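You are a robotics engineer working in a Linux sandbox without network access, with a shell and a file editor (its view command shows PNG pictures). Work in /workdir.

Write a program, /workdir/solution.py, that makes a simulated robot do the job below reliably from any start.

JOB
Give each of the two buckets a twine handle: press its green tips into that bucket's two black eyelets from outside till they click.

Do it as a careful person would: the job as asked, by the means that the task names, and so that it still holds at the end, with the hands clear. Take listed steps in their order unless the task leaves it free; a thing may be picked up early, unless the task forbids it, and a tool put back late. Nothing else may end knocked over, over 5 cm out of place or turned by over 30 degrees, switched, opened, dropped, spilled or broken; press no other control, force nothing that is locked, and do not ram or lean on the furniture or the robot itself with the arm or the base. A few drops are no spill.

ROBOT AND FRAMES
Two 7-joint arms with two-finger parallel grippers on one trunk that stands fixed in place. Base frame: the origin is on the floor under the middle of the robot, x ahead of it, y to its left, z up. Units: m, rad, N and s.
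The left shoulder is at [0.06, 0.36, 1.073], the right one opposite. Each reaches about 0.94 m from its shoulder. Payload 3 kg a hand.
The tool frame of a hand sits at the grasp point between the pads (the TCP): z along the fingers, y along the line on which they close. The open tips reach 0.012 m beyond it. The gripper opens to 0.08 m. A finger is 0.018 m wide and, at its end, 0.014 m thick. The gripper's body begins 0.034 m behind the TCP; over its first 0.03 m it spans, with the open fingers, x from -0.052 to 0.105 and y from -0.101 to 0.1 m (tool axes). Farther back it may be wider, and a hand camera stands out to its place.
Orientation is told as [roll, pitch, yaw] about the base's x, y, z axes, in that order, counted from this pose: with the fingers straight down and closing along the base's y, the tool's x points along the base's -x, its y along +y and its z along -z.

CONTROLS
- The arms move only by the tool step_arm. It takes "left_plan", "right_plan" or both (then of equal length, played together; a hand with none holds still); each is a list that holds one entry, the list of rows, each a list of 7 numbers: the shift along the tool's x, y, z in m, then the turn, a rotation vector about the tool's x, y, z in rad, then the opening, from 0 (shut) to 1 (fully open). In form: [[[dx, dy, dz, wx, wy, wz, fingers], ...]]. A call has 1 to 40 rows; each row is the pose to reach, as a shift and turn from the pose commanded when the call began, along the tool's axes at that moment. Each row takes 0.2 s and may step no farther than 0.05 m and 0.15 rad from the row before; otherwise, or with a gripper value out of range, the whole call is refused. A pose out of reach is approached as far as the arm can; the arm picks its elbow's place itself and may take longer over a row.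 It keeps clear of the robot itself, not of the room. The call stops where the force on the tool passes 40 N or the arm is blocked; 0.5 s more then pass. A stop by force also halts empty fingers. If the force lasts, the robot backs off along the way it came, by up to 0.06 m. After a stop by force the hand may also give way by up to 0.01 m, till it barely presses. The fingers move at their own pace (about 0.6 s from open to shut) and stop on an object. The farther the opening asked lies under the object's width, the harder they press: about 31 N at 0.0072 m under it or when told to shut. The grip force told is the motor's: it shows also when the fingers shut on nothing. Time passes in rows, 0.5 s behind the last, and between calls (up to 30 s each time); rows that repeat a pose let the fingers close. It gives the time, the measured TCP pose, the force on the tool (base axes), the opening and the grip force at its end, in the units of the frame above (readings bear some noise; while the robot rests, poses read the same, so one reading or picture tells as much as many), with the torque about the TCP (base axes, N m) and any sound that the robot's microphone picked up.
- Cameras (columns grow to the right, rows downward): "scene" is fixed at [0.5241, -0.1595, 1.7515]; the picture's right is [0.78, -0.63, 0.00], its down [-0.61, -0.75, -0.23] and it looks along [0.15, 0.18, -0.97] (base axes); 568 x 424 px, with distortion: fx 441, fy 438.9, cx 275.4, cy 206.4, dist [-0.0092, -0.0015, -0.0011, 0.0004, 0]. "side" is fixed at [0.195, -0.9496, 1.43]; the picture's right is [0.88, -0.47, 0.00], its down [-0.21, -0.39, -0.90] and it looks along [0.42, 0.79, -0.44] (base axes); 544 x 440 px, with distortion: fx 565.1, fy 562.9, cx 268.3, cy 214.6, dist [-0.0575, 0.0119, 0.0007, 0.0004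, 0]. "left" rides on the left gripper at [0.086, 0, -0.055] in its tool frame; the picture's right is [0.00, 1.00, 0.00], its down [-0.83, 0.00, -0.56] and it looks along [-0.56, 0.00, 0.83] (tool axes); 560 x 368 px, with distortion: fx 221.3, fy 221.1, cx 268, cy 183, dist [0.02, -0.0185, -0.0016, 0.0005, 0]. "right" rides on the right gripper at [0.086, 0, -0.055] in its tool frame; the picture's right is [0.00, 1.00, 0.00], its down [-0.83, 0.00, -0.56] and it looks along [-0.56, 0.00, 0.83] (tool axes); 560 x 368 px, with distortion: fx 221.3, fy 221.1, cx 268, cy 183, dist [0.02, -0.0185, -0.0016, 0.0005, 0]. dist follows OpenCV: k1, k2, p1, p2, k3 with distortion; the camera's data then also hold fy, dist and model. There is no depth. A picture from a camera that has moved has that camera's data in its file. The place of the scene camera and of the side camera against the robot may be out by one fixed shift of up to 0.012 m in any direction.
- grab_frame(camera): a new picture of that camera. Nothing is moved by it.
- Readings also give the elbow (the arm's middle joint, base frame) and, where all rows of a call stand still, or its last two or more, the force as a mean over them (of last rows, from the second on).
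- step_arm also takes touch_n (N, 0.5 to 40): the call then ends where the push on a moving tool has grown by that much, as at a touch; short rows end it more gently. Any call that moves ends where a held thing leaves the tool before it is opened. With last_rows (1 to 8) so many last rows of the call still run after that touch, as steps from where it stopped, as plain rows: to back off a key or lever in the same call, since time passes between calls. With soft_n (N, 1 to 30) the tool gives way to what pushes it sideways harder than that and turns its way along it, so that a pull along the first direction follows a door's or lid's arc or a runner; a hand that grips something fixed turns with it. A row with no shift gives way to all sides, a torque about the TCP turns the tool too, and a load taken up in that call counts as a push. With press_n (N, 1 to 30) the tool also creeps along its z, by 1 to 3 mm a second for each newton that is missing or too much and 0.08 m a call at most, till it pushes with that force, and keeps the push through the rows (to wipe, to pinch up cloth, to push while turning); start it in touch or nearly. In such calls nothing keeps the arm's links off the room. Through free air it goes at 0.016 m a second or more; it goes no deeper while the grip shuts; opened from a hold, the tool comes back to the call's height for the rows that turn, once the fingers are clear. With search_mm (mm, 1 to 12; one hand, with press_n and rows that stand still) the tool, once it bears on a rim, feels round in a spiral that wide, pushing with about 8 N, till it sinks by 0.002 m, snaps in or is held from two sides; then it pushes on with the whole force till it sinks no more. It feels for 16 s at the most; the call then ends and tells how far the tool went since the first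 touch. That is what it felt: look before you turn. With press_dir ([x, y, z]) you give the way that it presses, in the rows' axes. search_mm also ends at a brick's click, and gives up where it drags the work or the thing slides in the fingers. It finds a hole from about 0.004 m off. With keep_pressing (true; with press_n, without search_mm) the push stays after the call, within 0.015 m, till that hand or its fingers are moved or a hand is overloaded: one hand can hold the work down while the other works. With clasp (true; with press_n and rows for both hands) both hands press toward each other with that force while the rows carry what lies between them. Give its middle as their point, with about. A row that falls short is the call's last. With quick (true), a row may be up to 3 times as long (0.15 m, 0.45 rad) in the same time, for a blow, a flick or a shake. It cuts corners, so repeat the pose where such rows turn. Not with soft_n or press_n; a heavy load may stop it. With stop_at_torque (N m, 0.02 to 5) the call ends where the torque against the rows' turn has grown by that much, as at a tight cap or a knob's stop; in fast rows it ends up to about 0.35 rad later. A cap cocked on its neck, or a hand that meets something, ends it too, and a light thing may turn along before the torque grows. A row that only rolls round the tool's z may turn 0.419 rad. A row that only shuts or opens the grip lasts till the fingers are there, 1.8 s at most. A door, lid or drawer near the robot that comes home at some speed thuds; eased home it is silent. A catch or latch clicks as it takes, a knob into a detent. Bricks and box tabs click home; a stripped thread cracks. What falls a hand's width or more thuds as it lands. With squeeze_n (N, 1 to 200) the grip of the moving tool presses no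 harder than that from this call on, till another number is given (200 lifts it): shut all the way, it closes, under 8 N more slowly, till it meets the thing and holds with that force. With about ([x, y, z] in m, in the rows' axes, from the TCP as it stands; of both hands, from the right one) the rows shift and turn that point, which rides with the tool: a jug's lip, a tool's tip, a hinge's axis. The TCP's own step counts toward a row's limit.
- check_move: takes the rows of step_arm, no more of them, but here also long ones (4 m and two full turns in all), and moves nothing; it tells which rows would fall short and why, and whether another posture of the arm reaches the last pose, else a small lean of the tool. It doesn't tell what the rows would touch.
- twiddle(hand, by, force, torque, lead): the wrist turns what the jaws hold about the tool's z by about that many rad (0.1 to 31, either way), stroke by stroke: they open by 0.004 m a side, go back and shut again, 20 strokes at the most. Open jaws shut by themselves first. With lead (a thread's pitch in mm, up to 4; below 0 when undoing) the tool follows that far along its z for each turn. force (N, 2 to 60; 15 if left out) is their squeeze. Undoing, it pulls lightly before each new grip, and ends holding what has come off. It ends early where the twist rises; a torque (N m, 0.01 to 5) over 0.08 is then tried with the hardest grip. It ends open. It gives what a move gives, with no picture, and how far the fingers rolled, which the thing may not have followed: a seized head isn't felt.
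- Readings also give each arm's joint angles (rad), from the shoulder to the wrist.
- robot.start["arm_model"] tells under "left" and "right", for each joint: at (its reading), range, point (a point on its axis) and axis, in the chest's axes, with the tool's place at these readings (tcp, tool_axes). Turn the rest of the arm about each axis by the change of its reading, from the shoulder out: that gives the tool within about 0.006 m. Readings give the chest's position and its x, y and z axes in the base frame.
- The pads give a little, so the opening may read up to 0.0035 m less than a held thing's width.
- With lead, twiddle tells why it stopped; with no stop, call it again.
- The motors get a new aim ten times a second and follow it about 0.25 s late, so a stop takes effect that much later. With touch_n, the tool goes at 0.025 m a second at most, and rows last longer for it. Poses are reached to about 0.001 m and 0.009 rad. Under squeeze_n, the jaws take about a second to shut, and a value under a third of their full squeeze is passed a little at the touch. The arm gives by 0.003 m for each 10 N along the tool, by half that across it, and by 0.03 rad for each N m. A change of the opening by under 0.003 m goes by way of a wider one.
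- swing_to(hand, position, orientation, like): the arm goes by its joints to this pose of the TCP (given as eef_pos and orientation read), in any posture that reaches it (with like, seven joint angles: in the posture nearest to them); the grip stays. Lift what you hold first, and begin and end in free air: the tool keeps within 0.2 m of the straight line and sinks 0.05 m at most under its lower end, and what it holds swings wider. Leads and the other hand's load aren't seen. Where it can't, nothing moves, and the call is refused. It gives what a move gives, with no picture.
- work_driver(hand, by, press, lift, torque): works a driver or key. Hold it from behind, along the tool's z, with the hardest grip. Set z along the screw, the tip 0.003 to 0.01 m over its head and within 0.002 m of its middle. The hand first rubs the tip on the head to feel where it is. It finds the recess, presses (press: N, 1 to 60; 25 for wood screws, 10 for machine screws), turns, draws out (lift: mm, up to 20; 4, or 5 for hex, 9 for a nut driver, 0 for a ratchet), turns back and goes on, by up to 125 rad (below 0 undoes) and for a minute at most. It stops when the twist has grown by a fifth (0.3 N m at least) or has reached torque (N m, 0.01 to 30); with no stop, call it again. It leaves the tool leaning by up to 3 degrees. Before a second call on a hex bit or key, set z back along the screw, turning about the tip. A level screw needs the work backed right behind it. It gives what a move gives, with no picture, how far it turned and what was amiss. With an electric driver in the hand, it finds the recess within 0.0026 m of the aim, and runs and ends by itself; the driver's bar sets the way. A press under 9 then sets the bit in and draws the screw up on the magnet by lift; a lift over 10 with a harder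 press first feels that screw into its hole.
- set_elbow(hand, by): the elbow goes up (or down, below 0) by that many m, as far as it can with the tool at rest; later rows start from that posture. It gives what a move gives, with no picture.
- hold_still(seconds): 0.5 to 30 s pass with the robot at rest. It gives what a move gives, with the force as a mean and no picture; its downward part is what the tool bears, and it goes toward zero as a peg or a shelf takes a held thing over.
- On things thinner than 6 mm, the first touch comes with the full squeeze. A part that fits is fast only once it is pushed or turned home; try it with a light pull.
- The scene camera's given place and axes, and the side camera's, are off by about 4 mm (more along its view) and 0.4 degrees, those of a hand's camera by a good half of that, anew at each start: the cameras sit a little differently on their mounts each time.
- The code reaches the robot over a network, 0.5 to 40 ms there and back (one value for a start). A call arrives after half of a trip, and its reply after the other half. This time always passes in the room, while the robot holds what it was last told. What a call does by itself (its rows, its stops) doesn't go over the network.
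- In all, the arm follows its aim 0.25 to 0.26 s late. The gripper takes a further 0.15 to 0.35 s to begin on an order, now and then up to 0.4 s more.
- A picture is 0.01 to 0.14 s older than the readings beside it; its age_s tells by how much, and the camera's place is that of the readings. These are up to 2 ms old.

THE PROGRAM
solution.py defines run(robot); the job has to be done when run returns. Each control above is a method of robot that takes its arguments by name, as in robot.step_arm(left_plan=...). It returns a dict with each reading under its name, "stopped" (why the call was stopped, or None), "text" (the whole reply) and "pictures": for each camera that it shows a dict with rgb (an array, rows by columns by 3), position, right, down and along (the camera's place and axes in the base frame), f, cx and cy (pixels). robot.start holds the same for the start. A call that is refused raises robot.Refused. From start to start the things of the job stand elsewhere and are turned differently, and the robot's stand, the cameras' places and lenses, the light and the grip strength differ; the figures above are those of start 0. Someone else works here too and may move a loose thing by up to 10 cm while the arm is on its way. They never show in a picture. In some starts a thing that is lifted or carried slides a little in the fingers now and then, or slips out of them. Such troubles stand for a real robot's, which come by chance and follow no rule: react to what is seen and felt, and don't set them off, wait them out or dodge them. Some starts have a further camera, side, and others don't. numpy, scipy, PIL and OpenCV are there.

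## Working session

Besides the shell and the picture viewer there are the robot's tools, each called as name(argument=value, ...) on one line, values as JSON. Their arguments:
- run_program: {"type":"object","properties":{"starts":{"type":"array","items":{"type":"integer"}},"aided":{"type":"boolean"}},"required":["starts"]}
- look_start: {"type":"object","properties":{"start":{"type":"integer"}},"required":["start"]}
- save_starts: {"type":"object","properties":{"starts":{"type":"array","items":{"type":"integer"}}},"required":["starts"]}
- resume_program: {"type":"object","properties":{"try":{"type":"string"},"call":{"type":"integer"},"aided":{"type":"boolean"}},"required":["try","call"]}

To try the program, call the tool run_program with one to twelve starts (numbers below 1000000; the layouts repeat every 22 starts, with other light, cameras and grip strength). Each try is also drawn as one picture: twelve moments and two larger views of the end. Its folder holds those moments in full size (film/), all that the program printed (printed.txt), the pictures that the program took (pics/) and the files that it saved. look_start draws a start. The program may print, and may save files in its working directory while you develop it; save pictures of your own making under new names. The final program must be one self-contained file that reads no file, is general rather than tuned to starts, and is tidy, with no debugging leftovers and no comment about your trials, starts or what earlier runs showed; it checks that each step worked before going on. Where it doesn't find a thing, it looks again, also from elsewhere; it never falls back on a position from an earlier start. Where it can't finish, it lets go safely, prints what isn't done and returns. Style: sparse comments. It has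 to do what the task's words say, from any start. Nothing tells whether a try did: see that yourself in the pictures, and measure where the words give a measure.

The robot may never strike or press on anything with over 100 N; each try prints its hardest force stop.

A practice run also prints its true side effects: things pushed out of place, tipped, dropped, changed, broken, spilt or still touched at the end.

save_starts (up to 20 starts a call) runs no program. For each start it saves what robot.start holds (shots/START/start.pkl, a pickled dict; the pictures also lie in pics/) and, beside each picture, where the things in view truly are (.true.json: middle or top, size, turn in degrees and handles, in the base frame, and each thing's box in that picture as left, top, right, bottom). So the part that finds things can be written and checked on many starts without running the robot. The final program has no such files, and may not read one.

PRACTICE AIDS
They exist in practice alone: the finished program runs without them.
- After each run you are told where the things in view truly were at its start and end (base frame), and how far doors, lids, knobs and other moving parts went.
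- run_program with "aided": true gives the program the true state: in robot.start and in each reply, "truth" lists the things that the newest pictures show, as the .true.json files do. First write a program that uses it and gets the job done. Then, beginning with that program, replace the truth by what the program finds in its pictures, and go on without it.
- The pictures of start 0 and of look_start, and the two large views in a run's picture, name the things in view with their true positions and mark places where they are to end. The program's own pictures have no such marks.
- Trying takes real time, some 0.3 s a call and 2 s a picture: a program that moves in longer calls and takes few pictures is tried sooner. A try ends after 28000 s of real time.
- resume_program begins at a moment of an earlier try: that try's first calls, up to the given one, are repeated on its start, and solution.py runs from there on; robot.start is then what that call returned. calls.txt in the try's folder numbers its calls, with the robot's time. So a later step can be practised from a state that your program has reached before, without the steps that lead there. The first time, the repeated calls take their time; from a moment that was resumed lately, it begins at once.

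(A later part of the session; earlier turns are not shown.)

View /workdir/v/end_308_309.png

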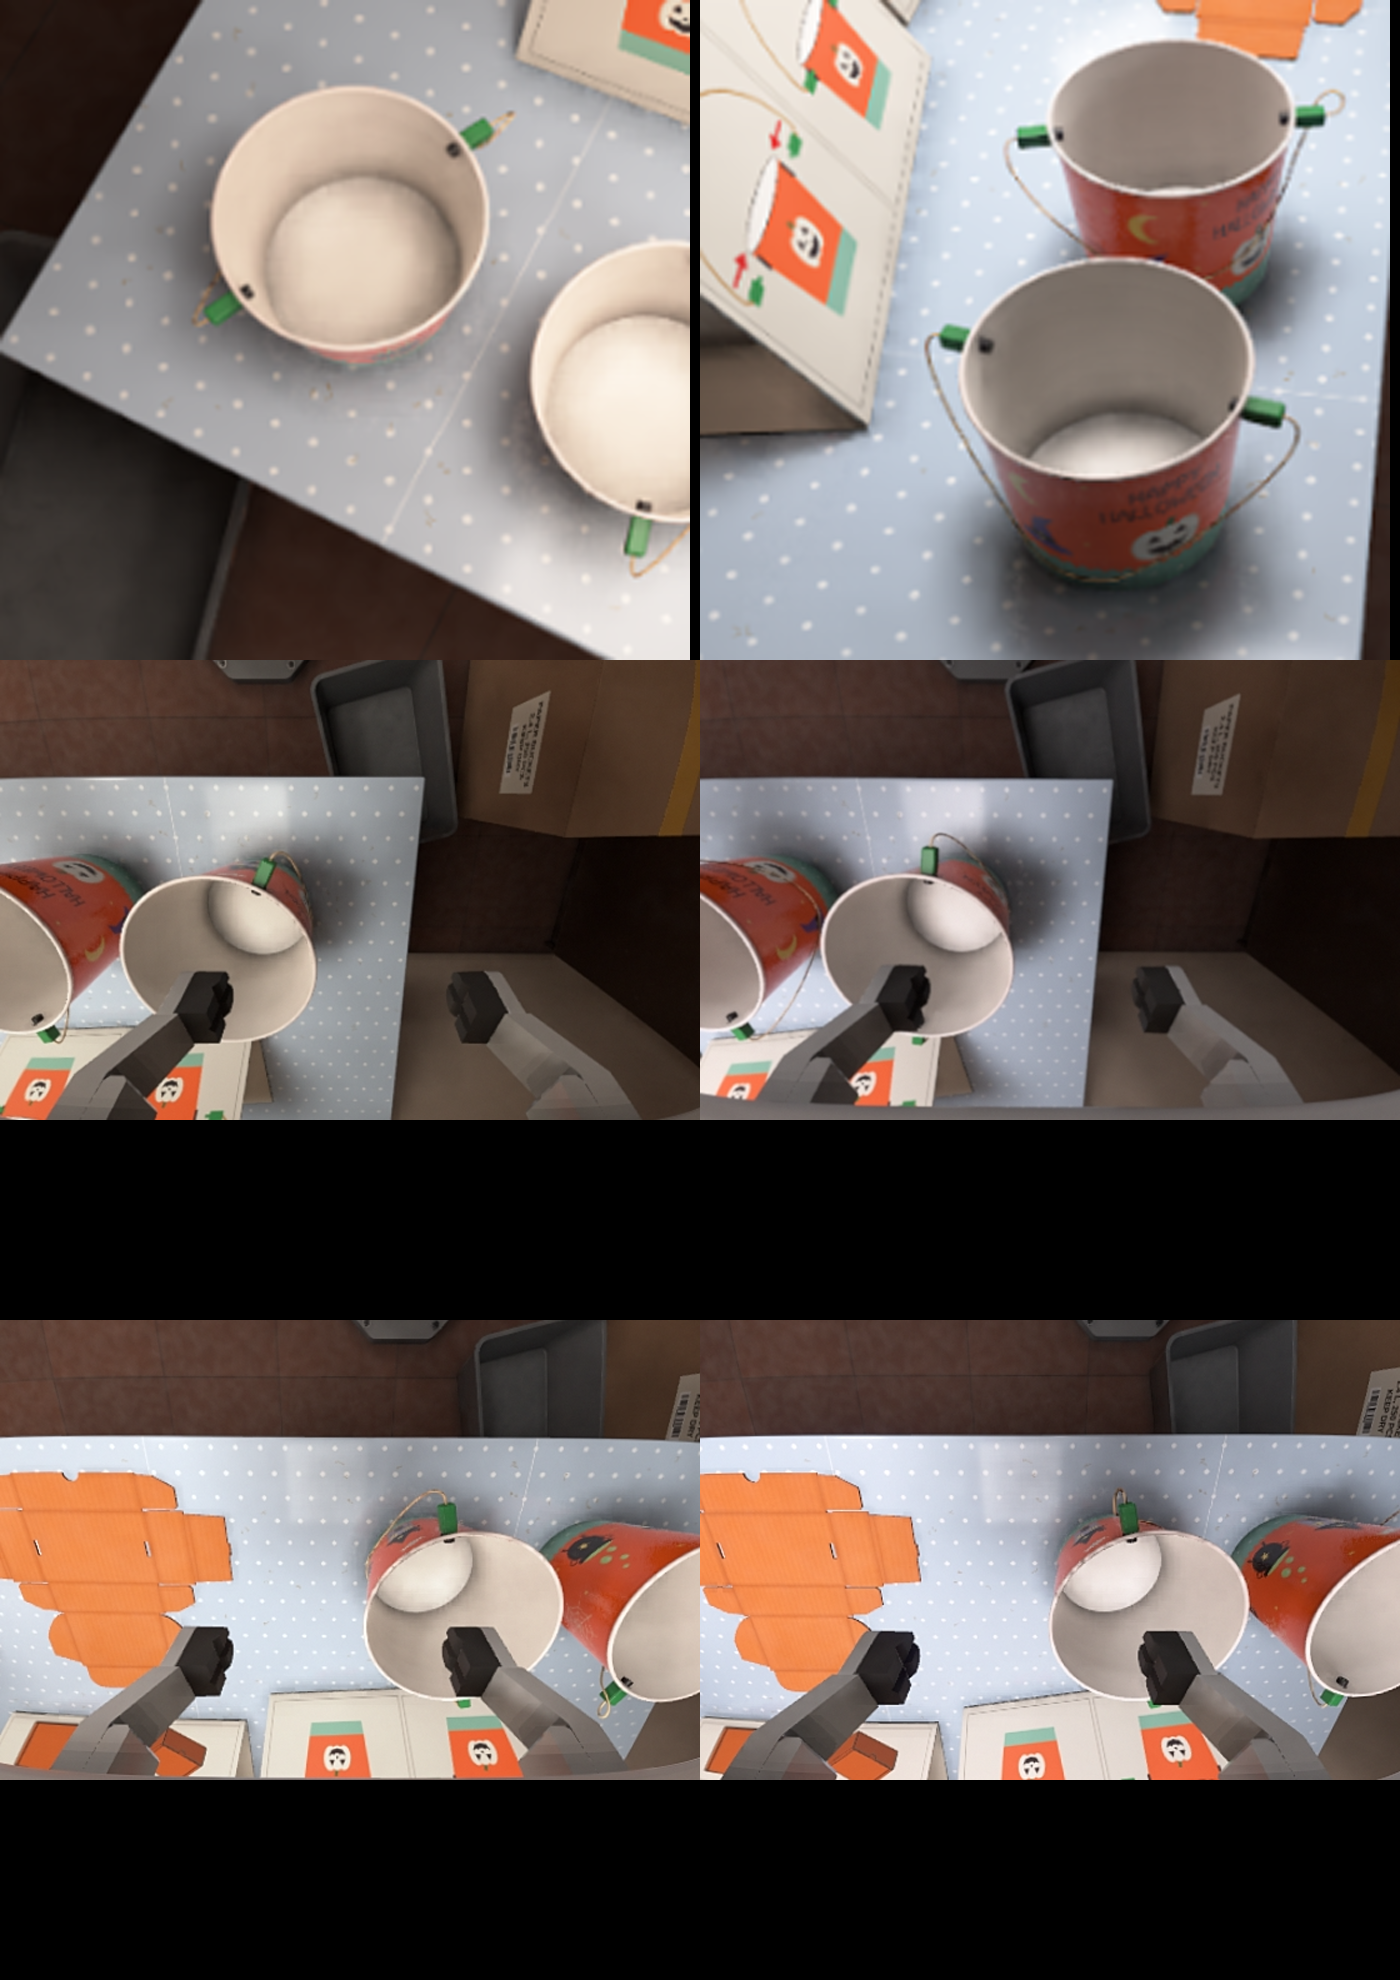

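run_program(starts=[314,315,316,317,318,319,320,321])

```text
start 314: the program ran to its end; ended at 370 s after 239 calls; force stops 0; side effects: none; picture: runs/031_start314/film.png
truly, at the start (base frame, m): tipped twine middle [0.81, 0.304, 0.742]; handle tip middle [0.698, 0.28, 0.746], turned 0.0 degrees; handle tip middle [0.698, 0.328, 0.746], turned 0.0 degrees; tipped twine middle [0.841, -0.258, 0.742]; handle tip middle [0.732, -0.222, 0.746], turned -6.0 degrees; handle tip middle [0.727, -0.269, 0.746], turned -6.0 degrees; eyelet bucket middle [0.71, -0.085, 0.812], turned 147.0 degrees; eyelet bucket middle [0.71, 0.125, 0.812], turned 123.0 degrees; orange treat box left inner wall middle [0.688, -0.367, 0.741], turned to 0.0 degrees (shut 90.0, open 0.0); orange treat box left wall top middle [0.688, -0.394, 0.741], turned to -0.0 degrees (shut 90.0, open 0.0)
truly, at the end (base frame, m): tipped twine middle [0.718, 0.182, 0.803]; handle tip middle [0.799, 0.124, 0.87], turned -166.0 degrees; handle tip middle [0.619, 0.171, 0.87], turned -2.0 degrees; tipped twine middle [0.715, -0.118, 0.803]; handle tip middle [0.801, -0.067, 0.87], turned -133.0 degrees; handle tip middle [0.617, -0.099, 0.87], turned 18.0 degrees; orange treat box left front ear middle [0.613, -0.428, 0.741], turned to -0.0 degrees (shut 90.0, open 0.0); orange treat box front wall middle [0.612, -0.53, 0.741], turned to 0.0 degrees (shut 90.0, open 0.0); orange treat box left outer wall middle [0.688, -0.422, 0.741], turned to -0.0 degrees (shut 90.0, open 0.0); orange treat box left wall top middle [0.688, -0.394, 0.741], turned to -0.0 degrees (shut 90.0, open 0.0); orange treat box left inner wall middle [0.688, -0.367, 0.741], turned to 0.0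 degrees (shut 90.0, open 0.0); orange treat box middle [0.688, -0.53, 0.741], turned -90.0 degrees; orange treat box right front ear middle [0.613, -0.632, 0.741], turned to -0.0 degrees (shut 90.0, open 0.0); orange treat box left back ear middle [0.763, -0.428, 0.741], turned to 0.0 degrees (shut 90.0, open 0.0); orange treat box back wall middle [0.764, -0.53, 0.741], turned to -0.0 degrees (shut 90.0, open 0.0); orange treat box right outer wall middle [0.688, -0.638, 0.741], turned to -0.0 degrees (shut 90.0, open 0.0)
truly, parts that move: orange treat box left inner wall turns from 90 (shut) to 0 (open) degrees: 0 at the start, 0 to 0 on the way, 0 at the end; orange treat box left wall top turns from 90 (shut) to 0 (open) degrees: -0 at the start, -0 to -0 on the way, -0 at the end; orange treat box left front ear turns from 90 (shut) to 0 (open) degrees: -0 at the start, -0 to -0 on the way, -0 at the end; orange treat box left outer wall turns from 90 (shut) to 0 (open) degrees: -0 at the start, -0 to -0 on the way, -0 at the end; orange treat box left back ear turns from 90 (shut) to 0 (open) degrees: 0 at the start, 0 to 0 on the way, 0 at the end; orange treat box left lid wing turns from 90 (shut) to 0 (open) degrees: 0 at the start, 0 to 0 on the way, 0 at the end; orange treat box front wall turns from 90 (shut) to 0 (open) degrees: 0 at the start, 0 to 0 on the way, 0 at the end; orange treat box right front ear turns from 90 (shut) to 0 (open) degrees: -0 at the start, -0 to -0 on the way, -0 at the end

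start 315: the program ran to its end; ended at 405 s after 259 calls; force stops 0; side effects: none; picture: runs/031_start315/film.png
truly, at the start (base frame, m): tipped twine middle [0.804, 0.298, 0.742]; handle tip middle [0.692, 0.274, 0.746], turned 0.0 degrees; handle tip middle [0.692, 0.322, 0.746], turned 0.0 degrees; tipped twine middle [0.674, -0.18, 0.742]; handle tip middle [0.58, -0.105, 0.746], turned 4.0 degrees; handle tip middle [0.583, -0.153, 0.746], turned 4.0 degrees; eyelet bucket middle [0.724, -0.085, 0.812], turned 147.0 degrees; eyelet bucket middle [0.71, 0.125, 0.812], turned 123.0 degrees
truly, at the end (base frame, m): tipped twine middle [0.719, 0.185, 0.803]; handle tip middle [0.8, 0.128, 0.87], turned -135.0 degrees; handle tip middle [0.619, 0.173, 0.87], turned -13.0 degrees; tipped twine middle [0.729, -0.118, 0.803]; handle tip middle [0.631, -0.103, 0.87], turned 36.0 degrees; handle tip middle [0.813, -0.064, 0.87], turned 147.0 degrees; orange treat box left front ear middle [0.613, -0.428, 0.741], turned to -0.0 degrees (shut 90.0, open 0.0); orange treat box front wall middle [0.612, -0.53, 0.741], turned to 0.0 degrees (shut 90.0, open 0.0); orange treat box left outer wall middle [0.688, -0.422, 0.741], turned to -0.0 degrees (shut 90.0, open 0.0); orange treat box left wall top middle [0.688, -0.394, 0.741], turned to -0.0 degrees (shut 90.0, open 0.0); orange treat box left inner wall middle [0.688, -0.367, 0.741], turned to 0.0 degrees (shut 90.0, open 0.0); orange treat box middle [0.688, -0.53, 0.741], turned -90.0 degrees; orange treat box right front ear middle [0.613, -0.632, 0.741], turned to -0.0 degrees (shut 90.0, open 0.0); orange treat box left back ear middle [0.763, -0.428, 0.741], turned to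 0.0 degrees (shut 90.0, open 0.0); orange treat box back wall middle [0.764, -0.53, 0.741], turned to -0.0 degrees (shut 90.0, open 0.0); eyelet bucket middle [0.71, 0.151, 0.812], turned 121.0 degrees
truly, parts that move: orange treat box left inner wall turns from 90 (shut) to 0 (open) degrees: 0 at the start, 0 to 0 on the way, 0 at the end; orange treat box left wall top turns from 90 (shut) to 0 (open) degrees: -0 at the start, -0 to -0 on the way, -0 at the end; orange treat box left front ear turns from 90 (shut) to 0 (open) degrees: -0 at the start, -0 to -0 on the way, -0 at the end; orange treat box left outer wall turns from 90 (shut) to 0 (open) degrees: -0 at the start, -0 to -0 on the way, -0 at the end; orange treat box left back ear turns from 90 (shut) to 0 (open) degrees: 0 at the start, 0 to 0 on the way, 0 at the end; orange treat box left lid wing turns from 90 (shut) to 0 (open) degrees: 0 at the start, 0 to 0 on the way, 0 at the end; orange treat box front wall turns from 90 (shut) to 0 (open) degrees: 0 at the start, 0 to 0 on the way, 0 at the end; orange treat box right front ear turns from 90 (shut) to 0 (open) degrees: -0 at the start, -0 to -0 on the way, -0 at the end

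start 316: the program ran to its end; ended at 367 s after 236 calls; force stops 0; side effects: none; picture: runs/031_start316/film.png
truly, at the start (base frame, m): tipped twine middle [0.804, 0.297, 0.701]; handle tip middle [0.754, 0.224, 0.746], turned -106.0 degrees; handle tip middle [0.736, 0.269, 0.746], turned -37.0 degrees; tipped twine middle [0.83, -0.267, 0.742]; handle tip middle [0.716, -0.275, 0.746], turned 16.0 degrees; handle tip middle [0.729, -0.321, 0.746], turned 16.0 degrees; eyelet bucket middle [0.702, -0.136, 0.812], turned 151.0 degrees; eyelet bucket middle [0.71, 0.075, 0.812], turned 123.0 degrees; orange treat box left inner wall middle [0.688, -0.417, 0.741], turned to 0.0 degrees (shut 90.0, open 0.0); orange treat box left wall top middle [0.688, -0.444, 0.741], turned to -0.0 degrees (shut 90.0, open 0.0); orange treat box left front ear middle [0.613, -0.478, 0.741], turned to -0.0 degrees (shut 90.0, open 0.0); orange treat box left outer wall middle [0.688, -0.472, 0.741], turned to -0.0 degrees (shut 90.0, open 0.0)
truly, at the end (base frame, m): tipped twine middle [0.716, 0.133, 0.804]; handle tip middle [0.617, 0.118, 0.87], turned 6.0 degrees; handle tip middle [0.799, 0.079, 0.87], turned -146.0 degrees; tipped twine middle [0.712, -0.17, 0.804]; handle tip middle [0.79, -0.108, 0.87], turned -127.0 degrees; handle tip middle [0.612, -0.164, 0.87], turned 132.0 degrees; orange treat box left front ear middle [0.613, -0.478, 0.741], turned to -0.0 degrees (shut 90.0, open 0.0); orange treat box left inner wall middle [0.688, -0.417, 0.741], turned to 0.0 degrees (shut 90.0, open 0.0); orange treat box left wall top middle [0.688, -0.444, 0.741], turned to -0.0 degrees (shut 90.0, open 0.0); orange treat box left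 outer wall middle [0.688, -0.472, 0.741], turned to -0.0 degrees (shut 90.0, open 0.0); orange treat box front wall middle [0.612, -0.58, 0.741], turned to 0.0 degrees (shut 90.0, open 0.0); orange treat box middle [0.688, -0.58, 0.741], turned -90.0 degrees; orange treat box left back ear middle [0.763, -0.478, 0.741], turned to 0.0 degrees (shut 90.0, open 0.0); orange treat box right front ear middle [0.613, -0.682, 0.741], turned to -0.0 degrees (shut 90.0, open 0.0); eyelet bucket middle [0.701, -0.136, 0.812], turned 152.0 degrees; orange treat box back wall middle [0.764, -0.58, 0.741], turned to -0.0 degrees (shut 90.0, open 0.0)
truly, parts that move: orange treat box left inner wall turns from 90 (shut) to 0 (open) degrees: 0 at the start, 0 to 0 on the way, 0 at the end; orange treat box left wall top turns from 90 (shut) to 0 (open) degrees: -0 at the start, -0 to -0 on the way, -0 at the end; orange treat box left front ear turns from 90 (shut) to 0 (open) degrees: -0 at the start, -0 to -0 on the way, -0 at the end; orange treat box left outer wall turns from 90 (shut) to 0 (open) degrees: -0 at the start, -0 to -0 on the way, -0 at the end; orange treat box left back ear turns from 90 (shut) to 0 (open) degrees: 0 at the start, 0 to 0 on the way, 0 at the end; orange treat box left lid wing turns from 90 (shut) to 0 (open) degrees: 0 at the start, 0 to 0 on the way, 0 at the end; orange treat box front wall turns from 90 (shut) to 0 (open) degrees: 0 at the start, 0 to 0 on the way, 0 at the end; orange treat box right front ear turns from 90 (shut) to 0 (open) degrees: -0 at the start, -0 to -0 on the way, -0 at the end

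start 317: the program ran to its end; ended at 413 s after 254 calls; force stops 0; side effects: none; picture: runs/031_start317/film.png
truly, at the start (base frame, m): tipped twine middle [0.696, 0.143, 0.742]; handle tip middle [0.589, 0.089, 0.746], turned -21.0 degrees; handle tip middle [0.606, 0.133, 0.746], turned -21.0 degrees; tipped twine middle [0.753, -0.387, 0.742]; handle tip middle [0.645, -0.348, 0.746], turned -7.0 degrees; handle tip middle [0.639, -0.396, 0.746], turned -7.0 degrees; eyelet bucket middle [0.71, -0.185, 0.812], turned 147.0 degrees; orange treat box left inner wall middle [0.688, -0.467, 0.741], turned to 0.0 degrees (shut 90.0, open 0.0); eyelet bucket middle [0.758, 0.018, 0.812], turned 101.0 degrees; orange treat box left wall top middle [0.688, -0.494, 0.741], turned to -0.0 degrees (shut 90.0, open 0.0); orange treat box left front ear middle [0.613, -0.528, 0.741], turned to -0.0 degrees (shut 90.0, open 0.0); orange treat box left outer wall middle [0.688, -0.522, 0.741], turned to -0.0 degrees (shut 90.0, open 0.0)
truly, at the end (base frame, m): tipped twine middle [0.786, 0.07, 0.804]; handle tip middle [0.844, -0.013, 0.87], turned 85.0 degrees; handle tip middle [0.689, 0.091, 0.87], turned -66.0 degrees; tipped twine middle [0.715, -0.22, 0.803]; handle tip middle [0.618, -0.202, 0.87], turned 53.0 degrees; handle tip middle [0.801, -0.169, 0.87], turned -86.0 degrees; orange treat box left front ear middle [0.613, -0.528, 0.741], turned to -0.0 degrees (shut 90.0, open 0.0); orange treat box left inner wall middle [0.688, -0.467, 0.741], turned to 0.0 degrees (shut 90.0, open 0.0); orange treat box left wall top middle [0.688, -0.494, 0.741], turned to -0.0 degrees (shut 90.0, open 0.0); orange treat box left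 outer wall middle [0.688, -0.522, 0.741], turned to -0.0 degrees (shut 90.0, open 0.0); orange treat box front wall middle [0.612, -0.63, 0.741], turned to 0.0 degrees (shut 90.0, open 0.0); eyelet bucket middle [0.71, -0.185, 0.812], turned 145.0 degrees; orange treat box middle [0.688, -0.63, 0.741], turned -90.0 degrees; orange treat box left back ear middle [0.763, -0.528, 0.741], turned to 0.0 degrees (shut 90.0, open 0.0); orange treat box right front ear middle [0.613, -0.732, 0.741], turned to -0.0 degrees (shut 90.0, open 0.0); orange treat box back wall middle [0.764, -0.63, 0.741], turned to -0.0 degrees (shut 90.0, open 0.0)
truly, parts that move: orange treat box left inner wall turns from 90 (shut) to 0 (open) degrees: 0 at the start, 0 to 0 on the way, 0 at the end; orange treat box left wall top turns from 90 (shut) to 0 (open) degrees: -0 at the start, -0 to -0 on the way, -0 at the end; orange treat box left front ear turns from 90 (shut) to 0 (open) degrees: -0 at the start, -0 to -0 on the way, -0 at the end; orange treat box left outer wall turns from 90 (shut) to 0 (open) degrees: -0 at the start, -0 to -0 on the way, -0 at the end; orange treat box left back ear turns from 90 (shut) to 0 (open) degrees: 0 at the start, 0 to 0 on the way, 0 at the end; orange treat box left lid wing turns from 90 (shut) to 0 (open) degrees: 0 at the start, 0 to 0 on the way, 0 at the end; orange treat box front wall turns from 90 (shut) to 0 (open) degrees: 0 at the start, 0 to 0 on the way, 0 at the end; orange treat box right front ear turns from 90 (shut) to 0 (open) degrees: -0 at the start, -0 to -0 on the way, -0 at the end

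start 318: the program ran to its end; ended at 387 s after 235 calls; force stops 0; side effects: none; picture: runs/031_start318/film.png
truly, at the start (base frame, m): tipped twine middle [0.778, 0.154, 0.742]; handle tip middle [0.664, 0.162, 0.746], turned -16.0 degrees; handle tip middle [0.677, 0.208, 0.746], turned -16.0 degrees; tipped twine middle [0.838, -0.399, 0.742]; handle tip middle [0.737, -0.345, 0.746], turned -16.0 degrees; handle tip middle [0.724, -0.391, 0.746], turned -16.0 degrees; eyelet bucket middle [0.71, -0.185, 0.812], turned 147.0 degrees; eyelet bucket middle [0.71, 0.025, 0.812], turned 123.0 degrees; orange treat box left inner wall middle [0.688, -0.467, 0.741], turned to 0.0 degrees (shut 90.0, open 0.0); orange treat box left wall top middle [0.688, -0.494, 0.741], turned to -0.0 degrees (shut 90.0, open 0.0); orange treat box left outer wall middle [0.688, -0.522, 0.741], turned to -0.0 degrees (shut 90.0, open 0.0); orange treat box left front ear middle [0.613, -0.528, 0.741], turned to -0.0 degrees (shut 90.0, open 0.0)
truly, at the end (base frame, m): tipped twine middle [0.718, 0.082, 0.803]; handle tip middle [0.62, 0.069, 0.87], turned -58.0 degrees; handle tip middle [0.8, 0.025, 0.87], turned -131.0 degrees; tipped twine middle [0.712, -0.225, 0.804]; handle tip middle [0.616, -0.208, 0.87], turned -40.0 degrees; handle tip middle [0.798, -0.17, 0.87], turned -100.0 degrees; orange treat box left front ear middle [0.613, -0.528, 0.741], turned to -0.0 degrees (shut 90.0, open 0.0); orange treat box left inner wall middle [0.688, -0.467, 0.741], turned to 0.0 degrees (shut 90.0, open 0.0); orange treat box left wall top middle [0.688, -0.494, 0.741], turned to -0.0 degrees (shut 90.0, open 0.0); orange treat box left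 outer wall middle [0.688, -0.522, 0.741], turned to -0.0 degrees (shut 90.0, open 0.0); orange treat box front wall middle [0.612, -0.63, 0.741], turned to 0.0 degrees (shut 90.0, open 0.0); eyelet bucket middle [0.707, -0.189, 0.812], turned 147.0 degrees; orange treat box middle [0.688, -0.63, 0.741], turned -90.0 degrees; orange treat box left back ear middle [0.763, -0.528, 0.741], turned to 0.0 degrees (shut 90.0, open 0.0); orange treat box right front ear middle [0.613, -0.732, 0.741], turned to -0.0 degrees (shut 90.0, open 0.0); orange treat box back wall middle [0.764, -0.63, 0.741], turned to -0.0 degrees (shut 90.0, open 0.0)
truly, parts that move: orange treat box left inner wall turns from 90 (shut) to 0 (open) degrees: 0 at the start, 0 to 0 on the way, 0 at the end; orange treat box left wall top turns from 90 (shut) to 0 (open) degrees: -0 at the start, -0 to -0 on the way, -0 at the end; orange treat box left outer wall turns from 90 (shut) to 0 (open) degrees: -0 at the start, -0 to -0 on the way, -0 at the end; orange treat box left front ear turns from 90 (shut) to 0 (open) degrees: -0 at the start, -0 to -0 on the way, -0 at the end; orange treat box left back ear turns from 90 (shut) to 0 (open) degrees: 0 at the start, 0 to 0 on the way, 0 at the end; orange treat box left lid wing turns from 90 (shut) to 0 (open) degrees: 0 at the start, 0 to 0 on the way, 0 at the end; orange treat box front wall turns from 90 (shut) to 0 (open) degrees: 0 at the start, 0 to 0 on the way, 0 at the end; orange treat box right front ear turns from 90 (shut) to 0 (open) degrees: -0 at the start, -0 to -0 on the way, -0 at the end

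start 319: the program ran to its end; ended at 421 s after 251 calls; force stops 0; side effects: none; picture: runs/031_start319/film.png
truly, at the start (base frame, m): tipped twine middle [0.757, 0.22, 0.742]; handle tip middle [0.654, 0.17, 0.746], turned 13.0 degrees; handle tip middle [0.643, 0.217, 0.746], turned 13.0 degrees; tipped twine middle [0.688, -0.358, 0.742]; handle tip middle [0.576, -0.333, 0.746], turned 0.0 degrees; handle tip middle [0.576, -0.381, 0.746], turned 0.0 degrees; eyelet bucket middle [0.729, 0.033, 0.812], turned 103.0 degrees; eyelet bucket middle [0.71, -0.185, 0.812], turned 147.0 degrees
truly, at the end (base frame, m): tipped twine middle [0.747, 0.084, 0.803]; handle tip middle [0.806, 0.005, 0.87], turned 111.0 degrees; handle tip middle [0.648, 0.103, 0.87], turned -64.0 degrees; tipped twine middle [0.705, -0.153, 0.805]; handle tip middle [0.619, -0.209, 0.87], turned 93.0 degrees; handle tip middle [0.802, -0.167, 0.87], turned -113.0 degrees; orange treat box left front ear middle [0.613, -0.528, 0.741], turned to -0.0 degrees (shut 90.0, open 0.0); orange treat box left inner wall middle [0.688, -0.467, 0.741], turned to 0.0 degrees (shut 90.0, open 0.0); orange treat box left wall top middle [0.688, -0.494, 0.741], turned to -0.0 degrees (shut 90.0, open 0.0); orange treat box left outer wall middle [0.688, -0.522, 0.741], turned to -0.0 degrees (shut 90.0, open 0.0); orange treat box front wall middle [0.612, -0.63, 0.741], turned to 0.0 degrees (shut 90.0, open 0.0); eyelet bucket middle [0.711, -0.188, 0.812], turned 148.0 degrees; orange treat box middle [0.688, -0.63, 0.741], turned -90.0 degrees; orange treat box left back ear middle [0.763, -0.528, 0.741], turned to 0.0 degrees (shut 90.0, open 0.0); orange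 treat box right front ear middle [0.613, -0.732, 0.741], turned to -0.0 degrees (shut 90.0, open 0.0); orange treat box back wall middle [0.764, -0.63, 0.741], turned to -0.0 degrees (shut 90.0, open 0.0)
truly, parts that move: orange treat box left inner wall turns from 90 (shut) to 0 (open) degrees: 0 at the start, 0 to 0 on the way, 0 at the end; orange treat box left wall top turns from 90 (shut) to 0 (open) degrees: -0 at the start, -0 to -0 on the way, -0 at the end; orange treat box left front ear turns from 90 (shut) to 0 (open) degrees: -0 at the start, -0 to -0 on the way, -0 at the end; orange treat box left outer wall turns from 90 (shut) to 0 (open) degrees: -0 at the start, -0 to -0 on the way, -0 at the end; orange treat box left back ear turns from 90 (shut) to 0 (open) degrees: 0 at the start, 0 to 0 on the way, 0 at the end; orange treat box left lid wing turns from 90 (shut) to 0 (open) degrees: 0 at the start, 0 to 0 on the way, 0 at the end; orange treat box front wall turns from 90 (shut) to 0 (open) degrees: 0 at the start, 0 to 0 on the way, 0 at the end; orange treat box right front ear turns from 90 (shut) to 0 (open) degrees: -0 at the start, -0 to -0 on the way, -0 at the end

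start 320: the program ran to its end; ended at 440 s after 278 calls; force stops 0; side effects: none; picture: runs/031_start320/film.png
truly, at the start (base frame, m): tipped twine middle [0.769, 0.24, 0.742]; handle tip middle [0.658, 0.208, 0.746], turned 4.0 degrees; handle tip middle [0.655, 0.256, 0.746], turned 4.0 degrees; tipped twine middle [0.815, -0.255, 0.742]; handle tip middle [0.707, -0.294, 0.746], turned 32.0 degrees; handle tip middle [0.732, -0.335, 0.746], turned 32.0 degrees; eyelet bucket middle [0.702, -0.137, 0.812], turned 153.0 degrees; eyelet bucket middle [0.71, 0.075, 0.812], turned 123.0 degrees; orange treat box left inner wall middle [0.688, -0.417, 0.741], turned to 0.0 degrees (shut 90.0, open 0.0); orange treat box left wall top middle [0.688, -0.444, 0.741], turned to -0.0 degrees (shut 90.0, open 0.0)
truly, at the end (base frame, m): tipped twine middle [0.716, 0.131, 0.805]; handle tip middle [0.801, 0.078, 0.87], turned -87.0 degrees; handle tip middle [0.618, 0.115, 0.87], turned -33.0 degrees; tipped twine middle [0.721, -0.163, 0.825]; handle tip middle [0.788, -0.103, 0.87], turned -149.0 degrees; handle tip middle [0.612, -0.167, 0.87], turned 49.0 degrees; orange treat box left front ear middle [0.613, -0.478, 0.741], turned to -0.0 degrees (shut 90.0, open 0.0); orange treat box left inner wall middle [0.688, -0.417, 0.741], turned to 0.0 degrees (shut 90.0, open 0.0); orange treat box left wall top middle [0.688, -0.444, 0.741], turned to -0.0 degrees (shut 90.0, open 0.0); orange treat box left outer wall middle [0.688, -0.472, 0.741], turned to -0.0 degrees (shut 90.0, open 0.0); orange treat box front wall middle [0.612, -0.58, 0.741], turned to 0.0 degrees (shut 90.0, open 0.0); orange treat box middle [0.688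, -0.58, 0.741], turned -90.0 degrees; orange treat box left back ear middle [0.763, -0.478, 0.741], turned to 0.0 degrees (shut 90.0, open 0.0); orange treat box right front ear middle [0.613, -0.682, 0.741], turned to -0.0 degrees (shut 90.0, open 0.0); eyelet bucket middle [0.7, -0.135, 0.812], turned 155.0 degrees; orange treat box back wall middle [0.764, -0.58, 0.741], turned to -0.0 degrees (shut 90.0, open 0.0)
truly, parts that move: orange treat box left inner wall turns from 90 (shut) to 0 (open) degrees: 0 at the start, 0 to 0 on the way, 0 at the end; orange treat box left wall top turns from 90 (shut) to 0 (open) degrees: -0 at the start, -0 to -0 on the way, -0 at the end; orange treat box left front ear turns from 90 (shut) to 0 (open) degrees: -0 at the start, -0 to -0 on the way, -0 at the end; orange treat box left outer wall turns from 90 (shut) to 0 (open) degrees: -0 at the start, -0 to -0 on the way, -0 at the end; orange treat box left back ear turns from 90 (shut) to 0 (open) degrees: 0 at the start, 0 to 0 on the way, 0 at the end; orange treat box left lid wing turns from 90 (shut) to 0 (open) degrees: 0 at the start, 0 to 0 on the way, 0 at the end; orange treat box front wall turns from 90 (shut) to 0 (open) degrees: 0 at the start, 0 to 0 on the way, 0 at the end; orange treat box right front ear turns from 90 (shut) to 0 (open) degrees: -0 at the start, -0 to -0 on the way, -0 at the end

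start 321: the program ran to its end; ended at 382 s after 251 calls; force stops 0; side effects: none; picture: runs/031_start321/film.png
truly, at the start (base frame, m): tipped twine middle [0.724, 0.275, 0.742]; handle tip middle [0.61, 0.256, 0.746], turned -3.0 degrees; handle tip middle [0.613, 0.304, 0.746], turned -3.0 degrees; tipped twine middle [0.831, -0.205, 0.742]; handle tip middle [0.716, -0.214, 0.746], turned 17.0 degrees; handle tip middle [0.73, -0.26, 0.746], turned 17.0 degrees; eyelet bucket middle [0.696, 0.125, 0.812], turned 122.0 degrees; eyelet bucket middle [0.724, -0.096, 0.812], turned 166.0 degrees
truly, at the end (base frame, m): tipped twine middle [0.708, 0.176, 0.828]; handle tip middle [0.783, 0.126, 0.87], turned 2.0 degrees; handle tip middle [0.601, 0.169, 0.87], turned 38.0 degrees; tipped twine middle [0.741, -0.123, 0.804]; handle tip middle [0.801, -0.043, 0.87], turned -175.0 degrees; handle tip middle [0.643, -0.143, 0.87], turned -3.0 degrees; orange treat box left front ear middle [0.613, -0.428, 0.741], turned to -0.0 degrees (shut 90.0, open 0.0); orange treat box front wall middle [0.612, -0.53, 0.741], turned to 0.0 degrees (shut 90.0, open 0.0); orange treat box left outer wall middle [0.688, -0.422, 0.741], turned to -0.0 degrees (shut 90.0, open 0.0); orange treat box left wall top middle [0.688, -0.394, 0.741], turned to -0.0 degrees (shut 90.0, open 0.0); orange treat box left inner wall middle [0.688, -0.367, 0.741], turned to 0.0 degrees (shut 90.0, open 0.0); orange treat box middle [0.688, -0.53, 0.741], turned -90.0 degrees; orange treat box right front ear middle [0.613, -0.632, 0.741], turned to -0.0 degrees (shut 90.0, open 0.0); orange treat box left back ear middle [0.763, -0.428, 0.741], turned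 to 0.0 degrees (shut 90.0, open 0.0); eyelet bucket middle [0.691, 0.147, 0.812], turned 122.0 degrees; orange treat box back wall middle [0.764, -0.53, 0.741], turned to -0.0 degrees (shut 90.0, open 0.0)
truly, parts that move: orange treat box left inner wall turns from 90 (shut) to 0 (open) degrees: 0 at the start, 0 to 0 on the way, 0 at the end; orange treat box left wall top turns from 90 (shut) to 0 (open) degrees: -0 at the start, -0 to -0 on the way, -0 at the end; orange treat box left front ear turns from 90 (shut) to 0 (open) degrees: -0 at the start, -0 to -0 on the way, -0 at the end; orange treat box left outer wall turns from 90 (shut) to 0 (open) degrees: -0 at the start, -0 to -0 on the way, -0 at the end; orange treat box left back ear turns from 90 (shut) to 0 (open) degrees: 0 at the start, 0 to 0 on the way, 0 at the end; orange treat box left lid wing turns from 90 (shut) to 0 (open) degrees: 0 at the start, 0 to 0 on the way, 0 at the end; orange treat box front wall turns from 90 (shut) to 0 (open) degrees: 0 at the start, 0 to 0 on the way, 0 at the end; orange treat box right front ear turns from 90 (shut) to 0 (open) degrees: -0 at the start, -0 to -0 on the way, -0 at the end
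```

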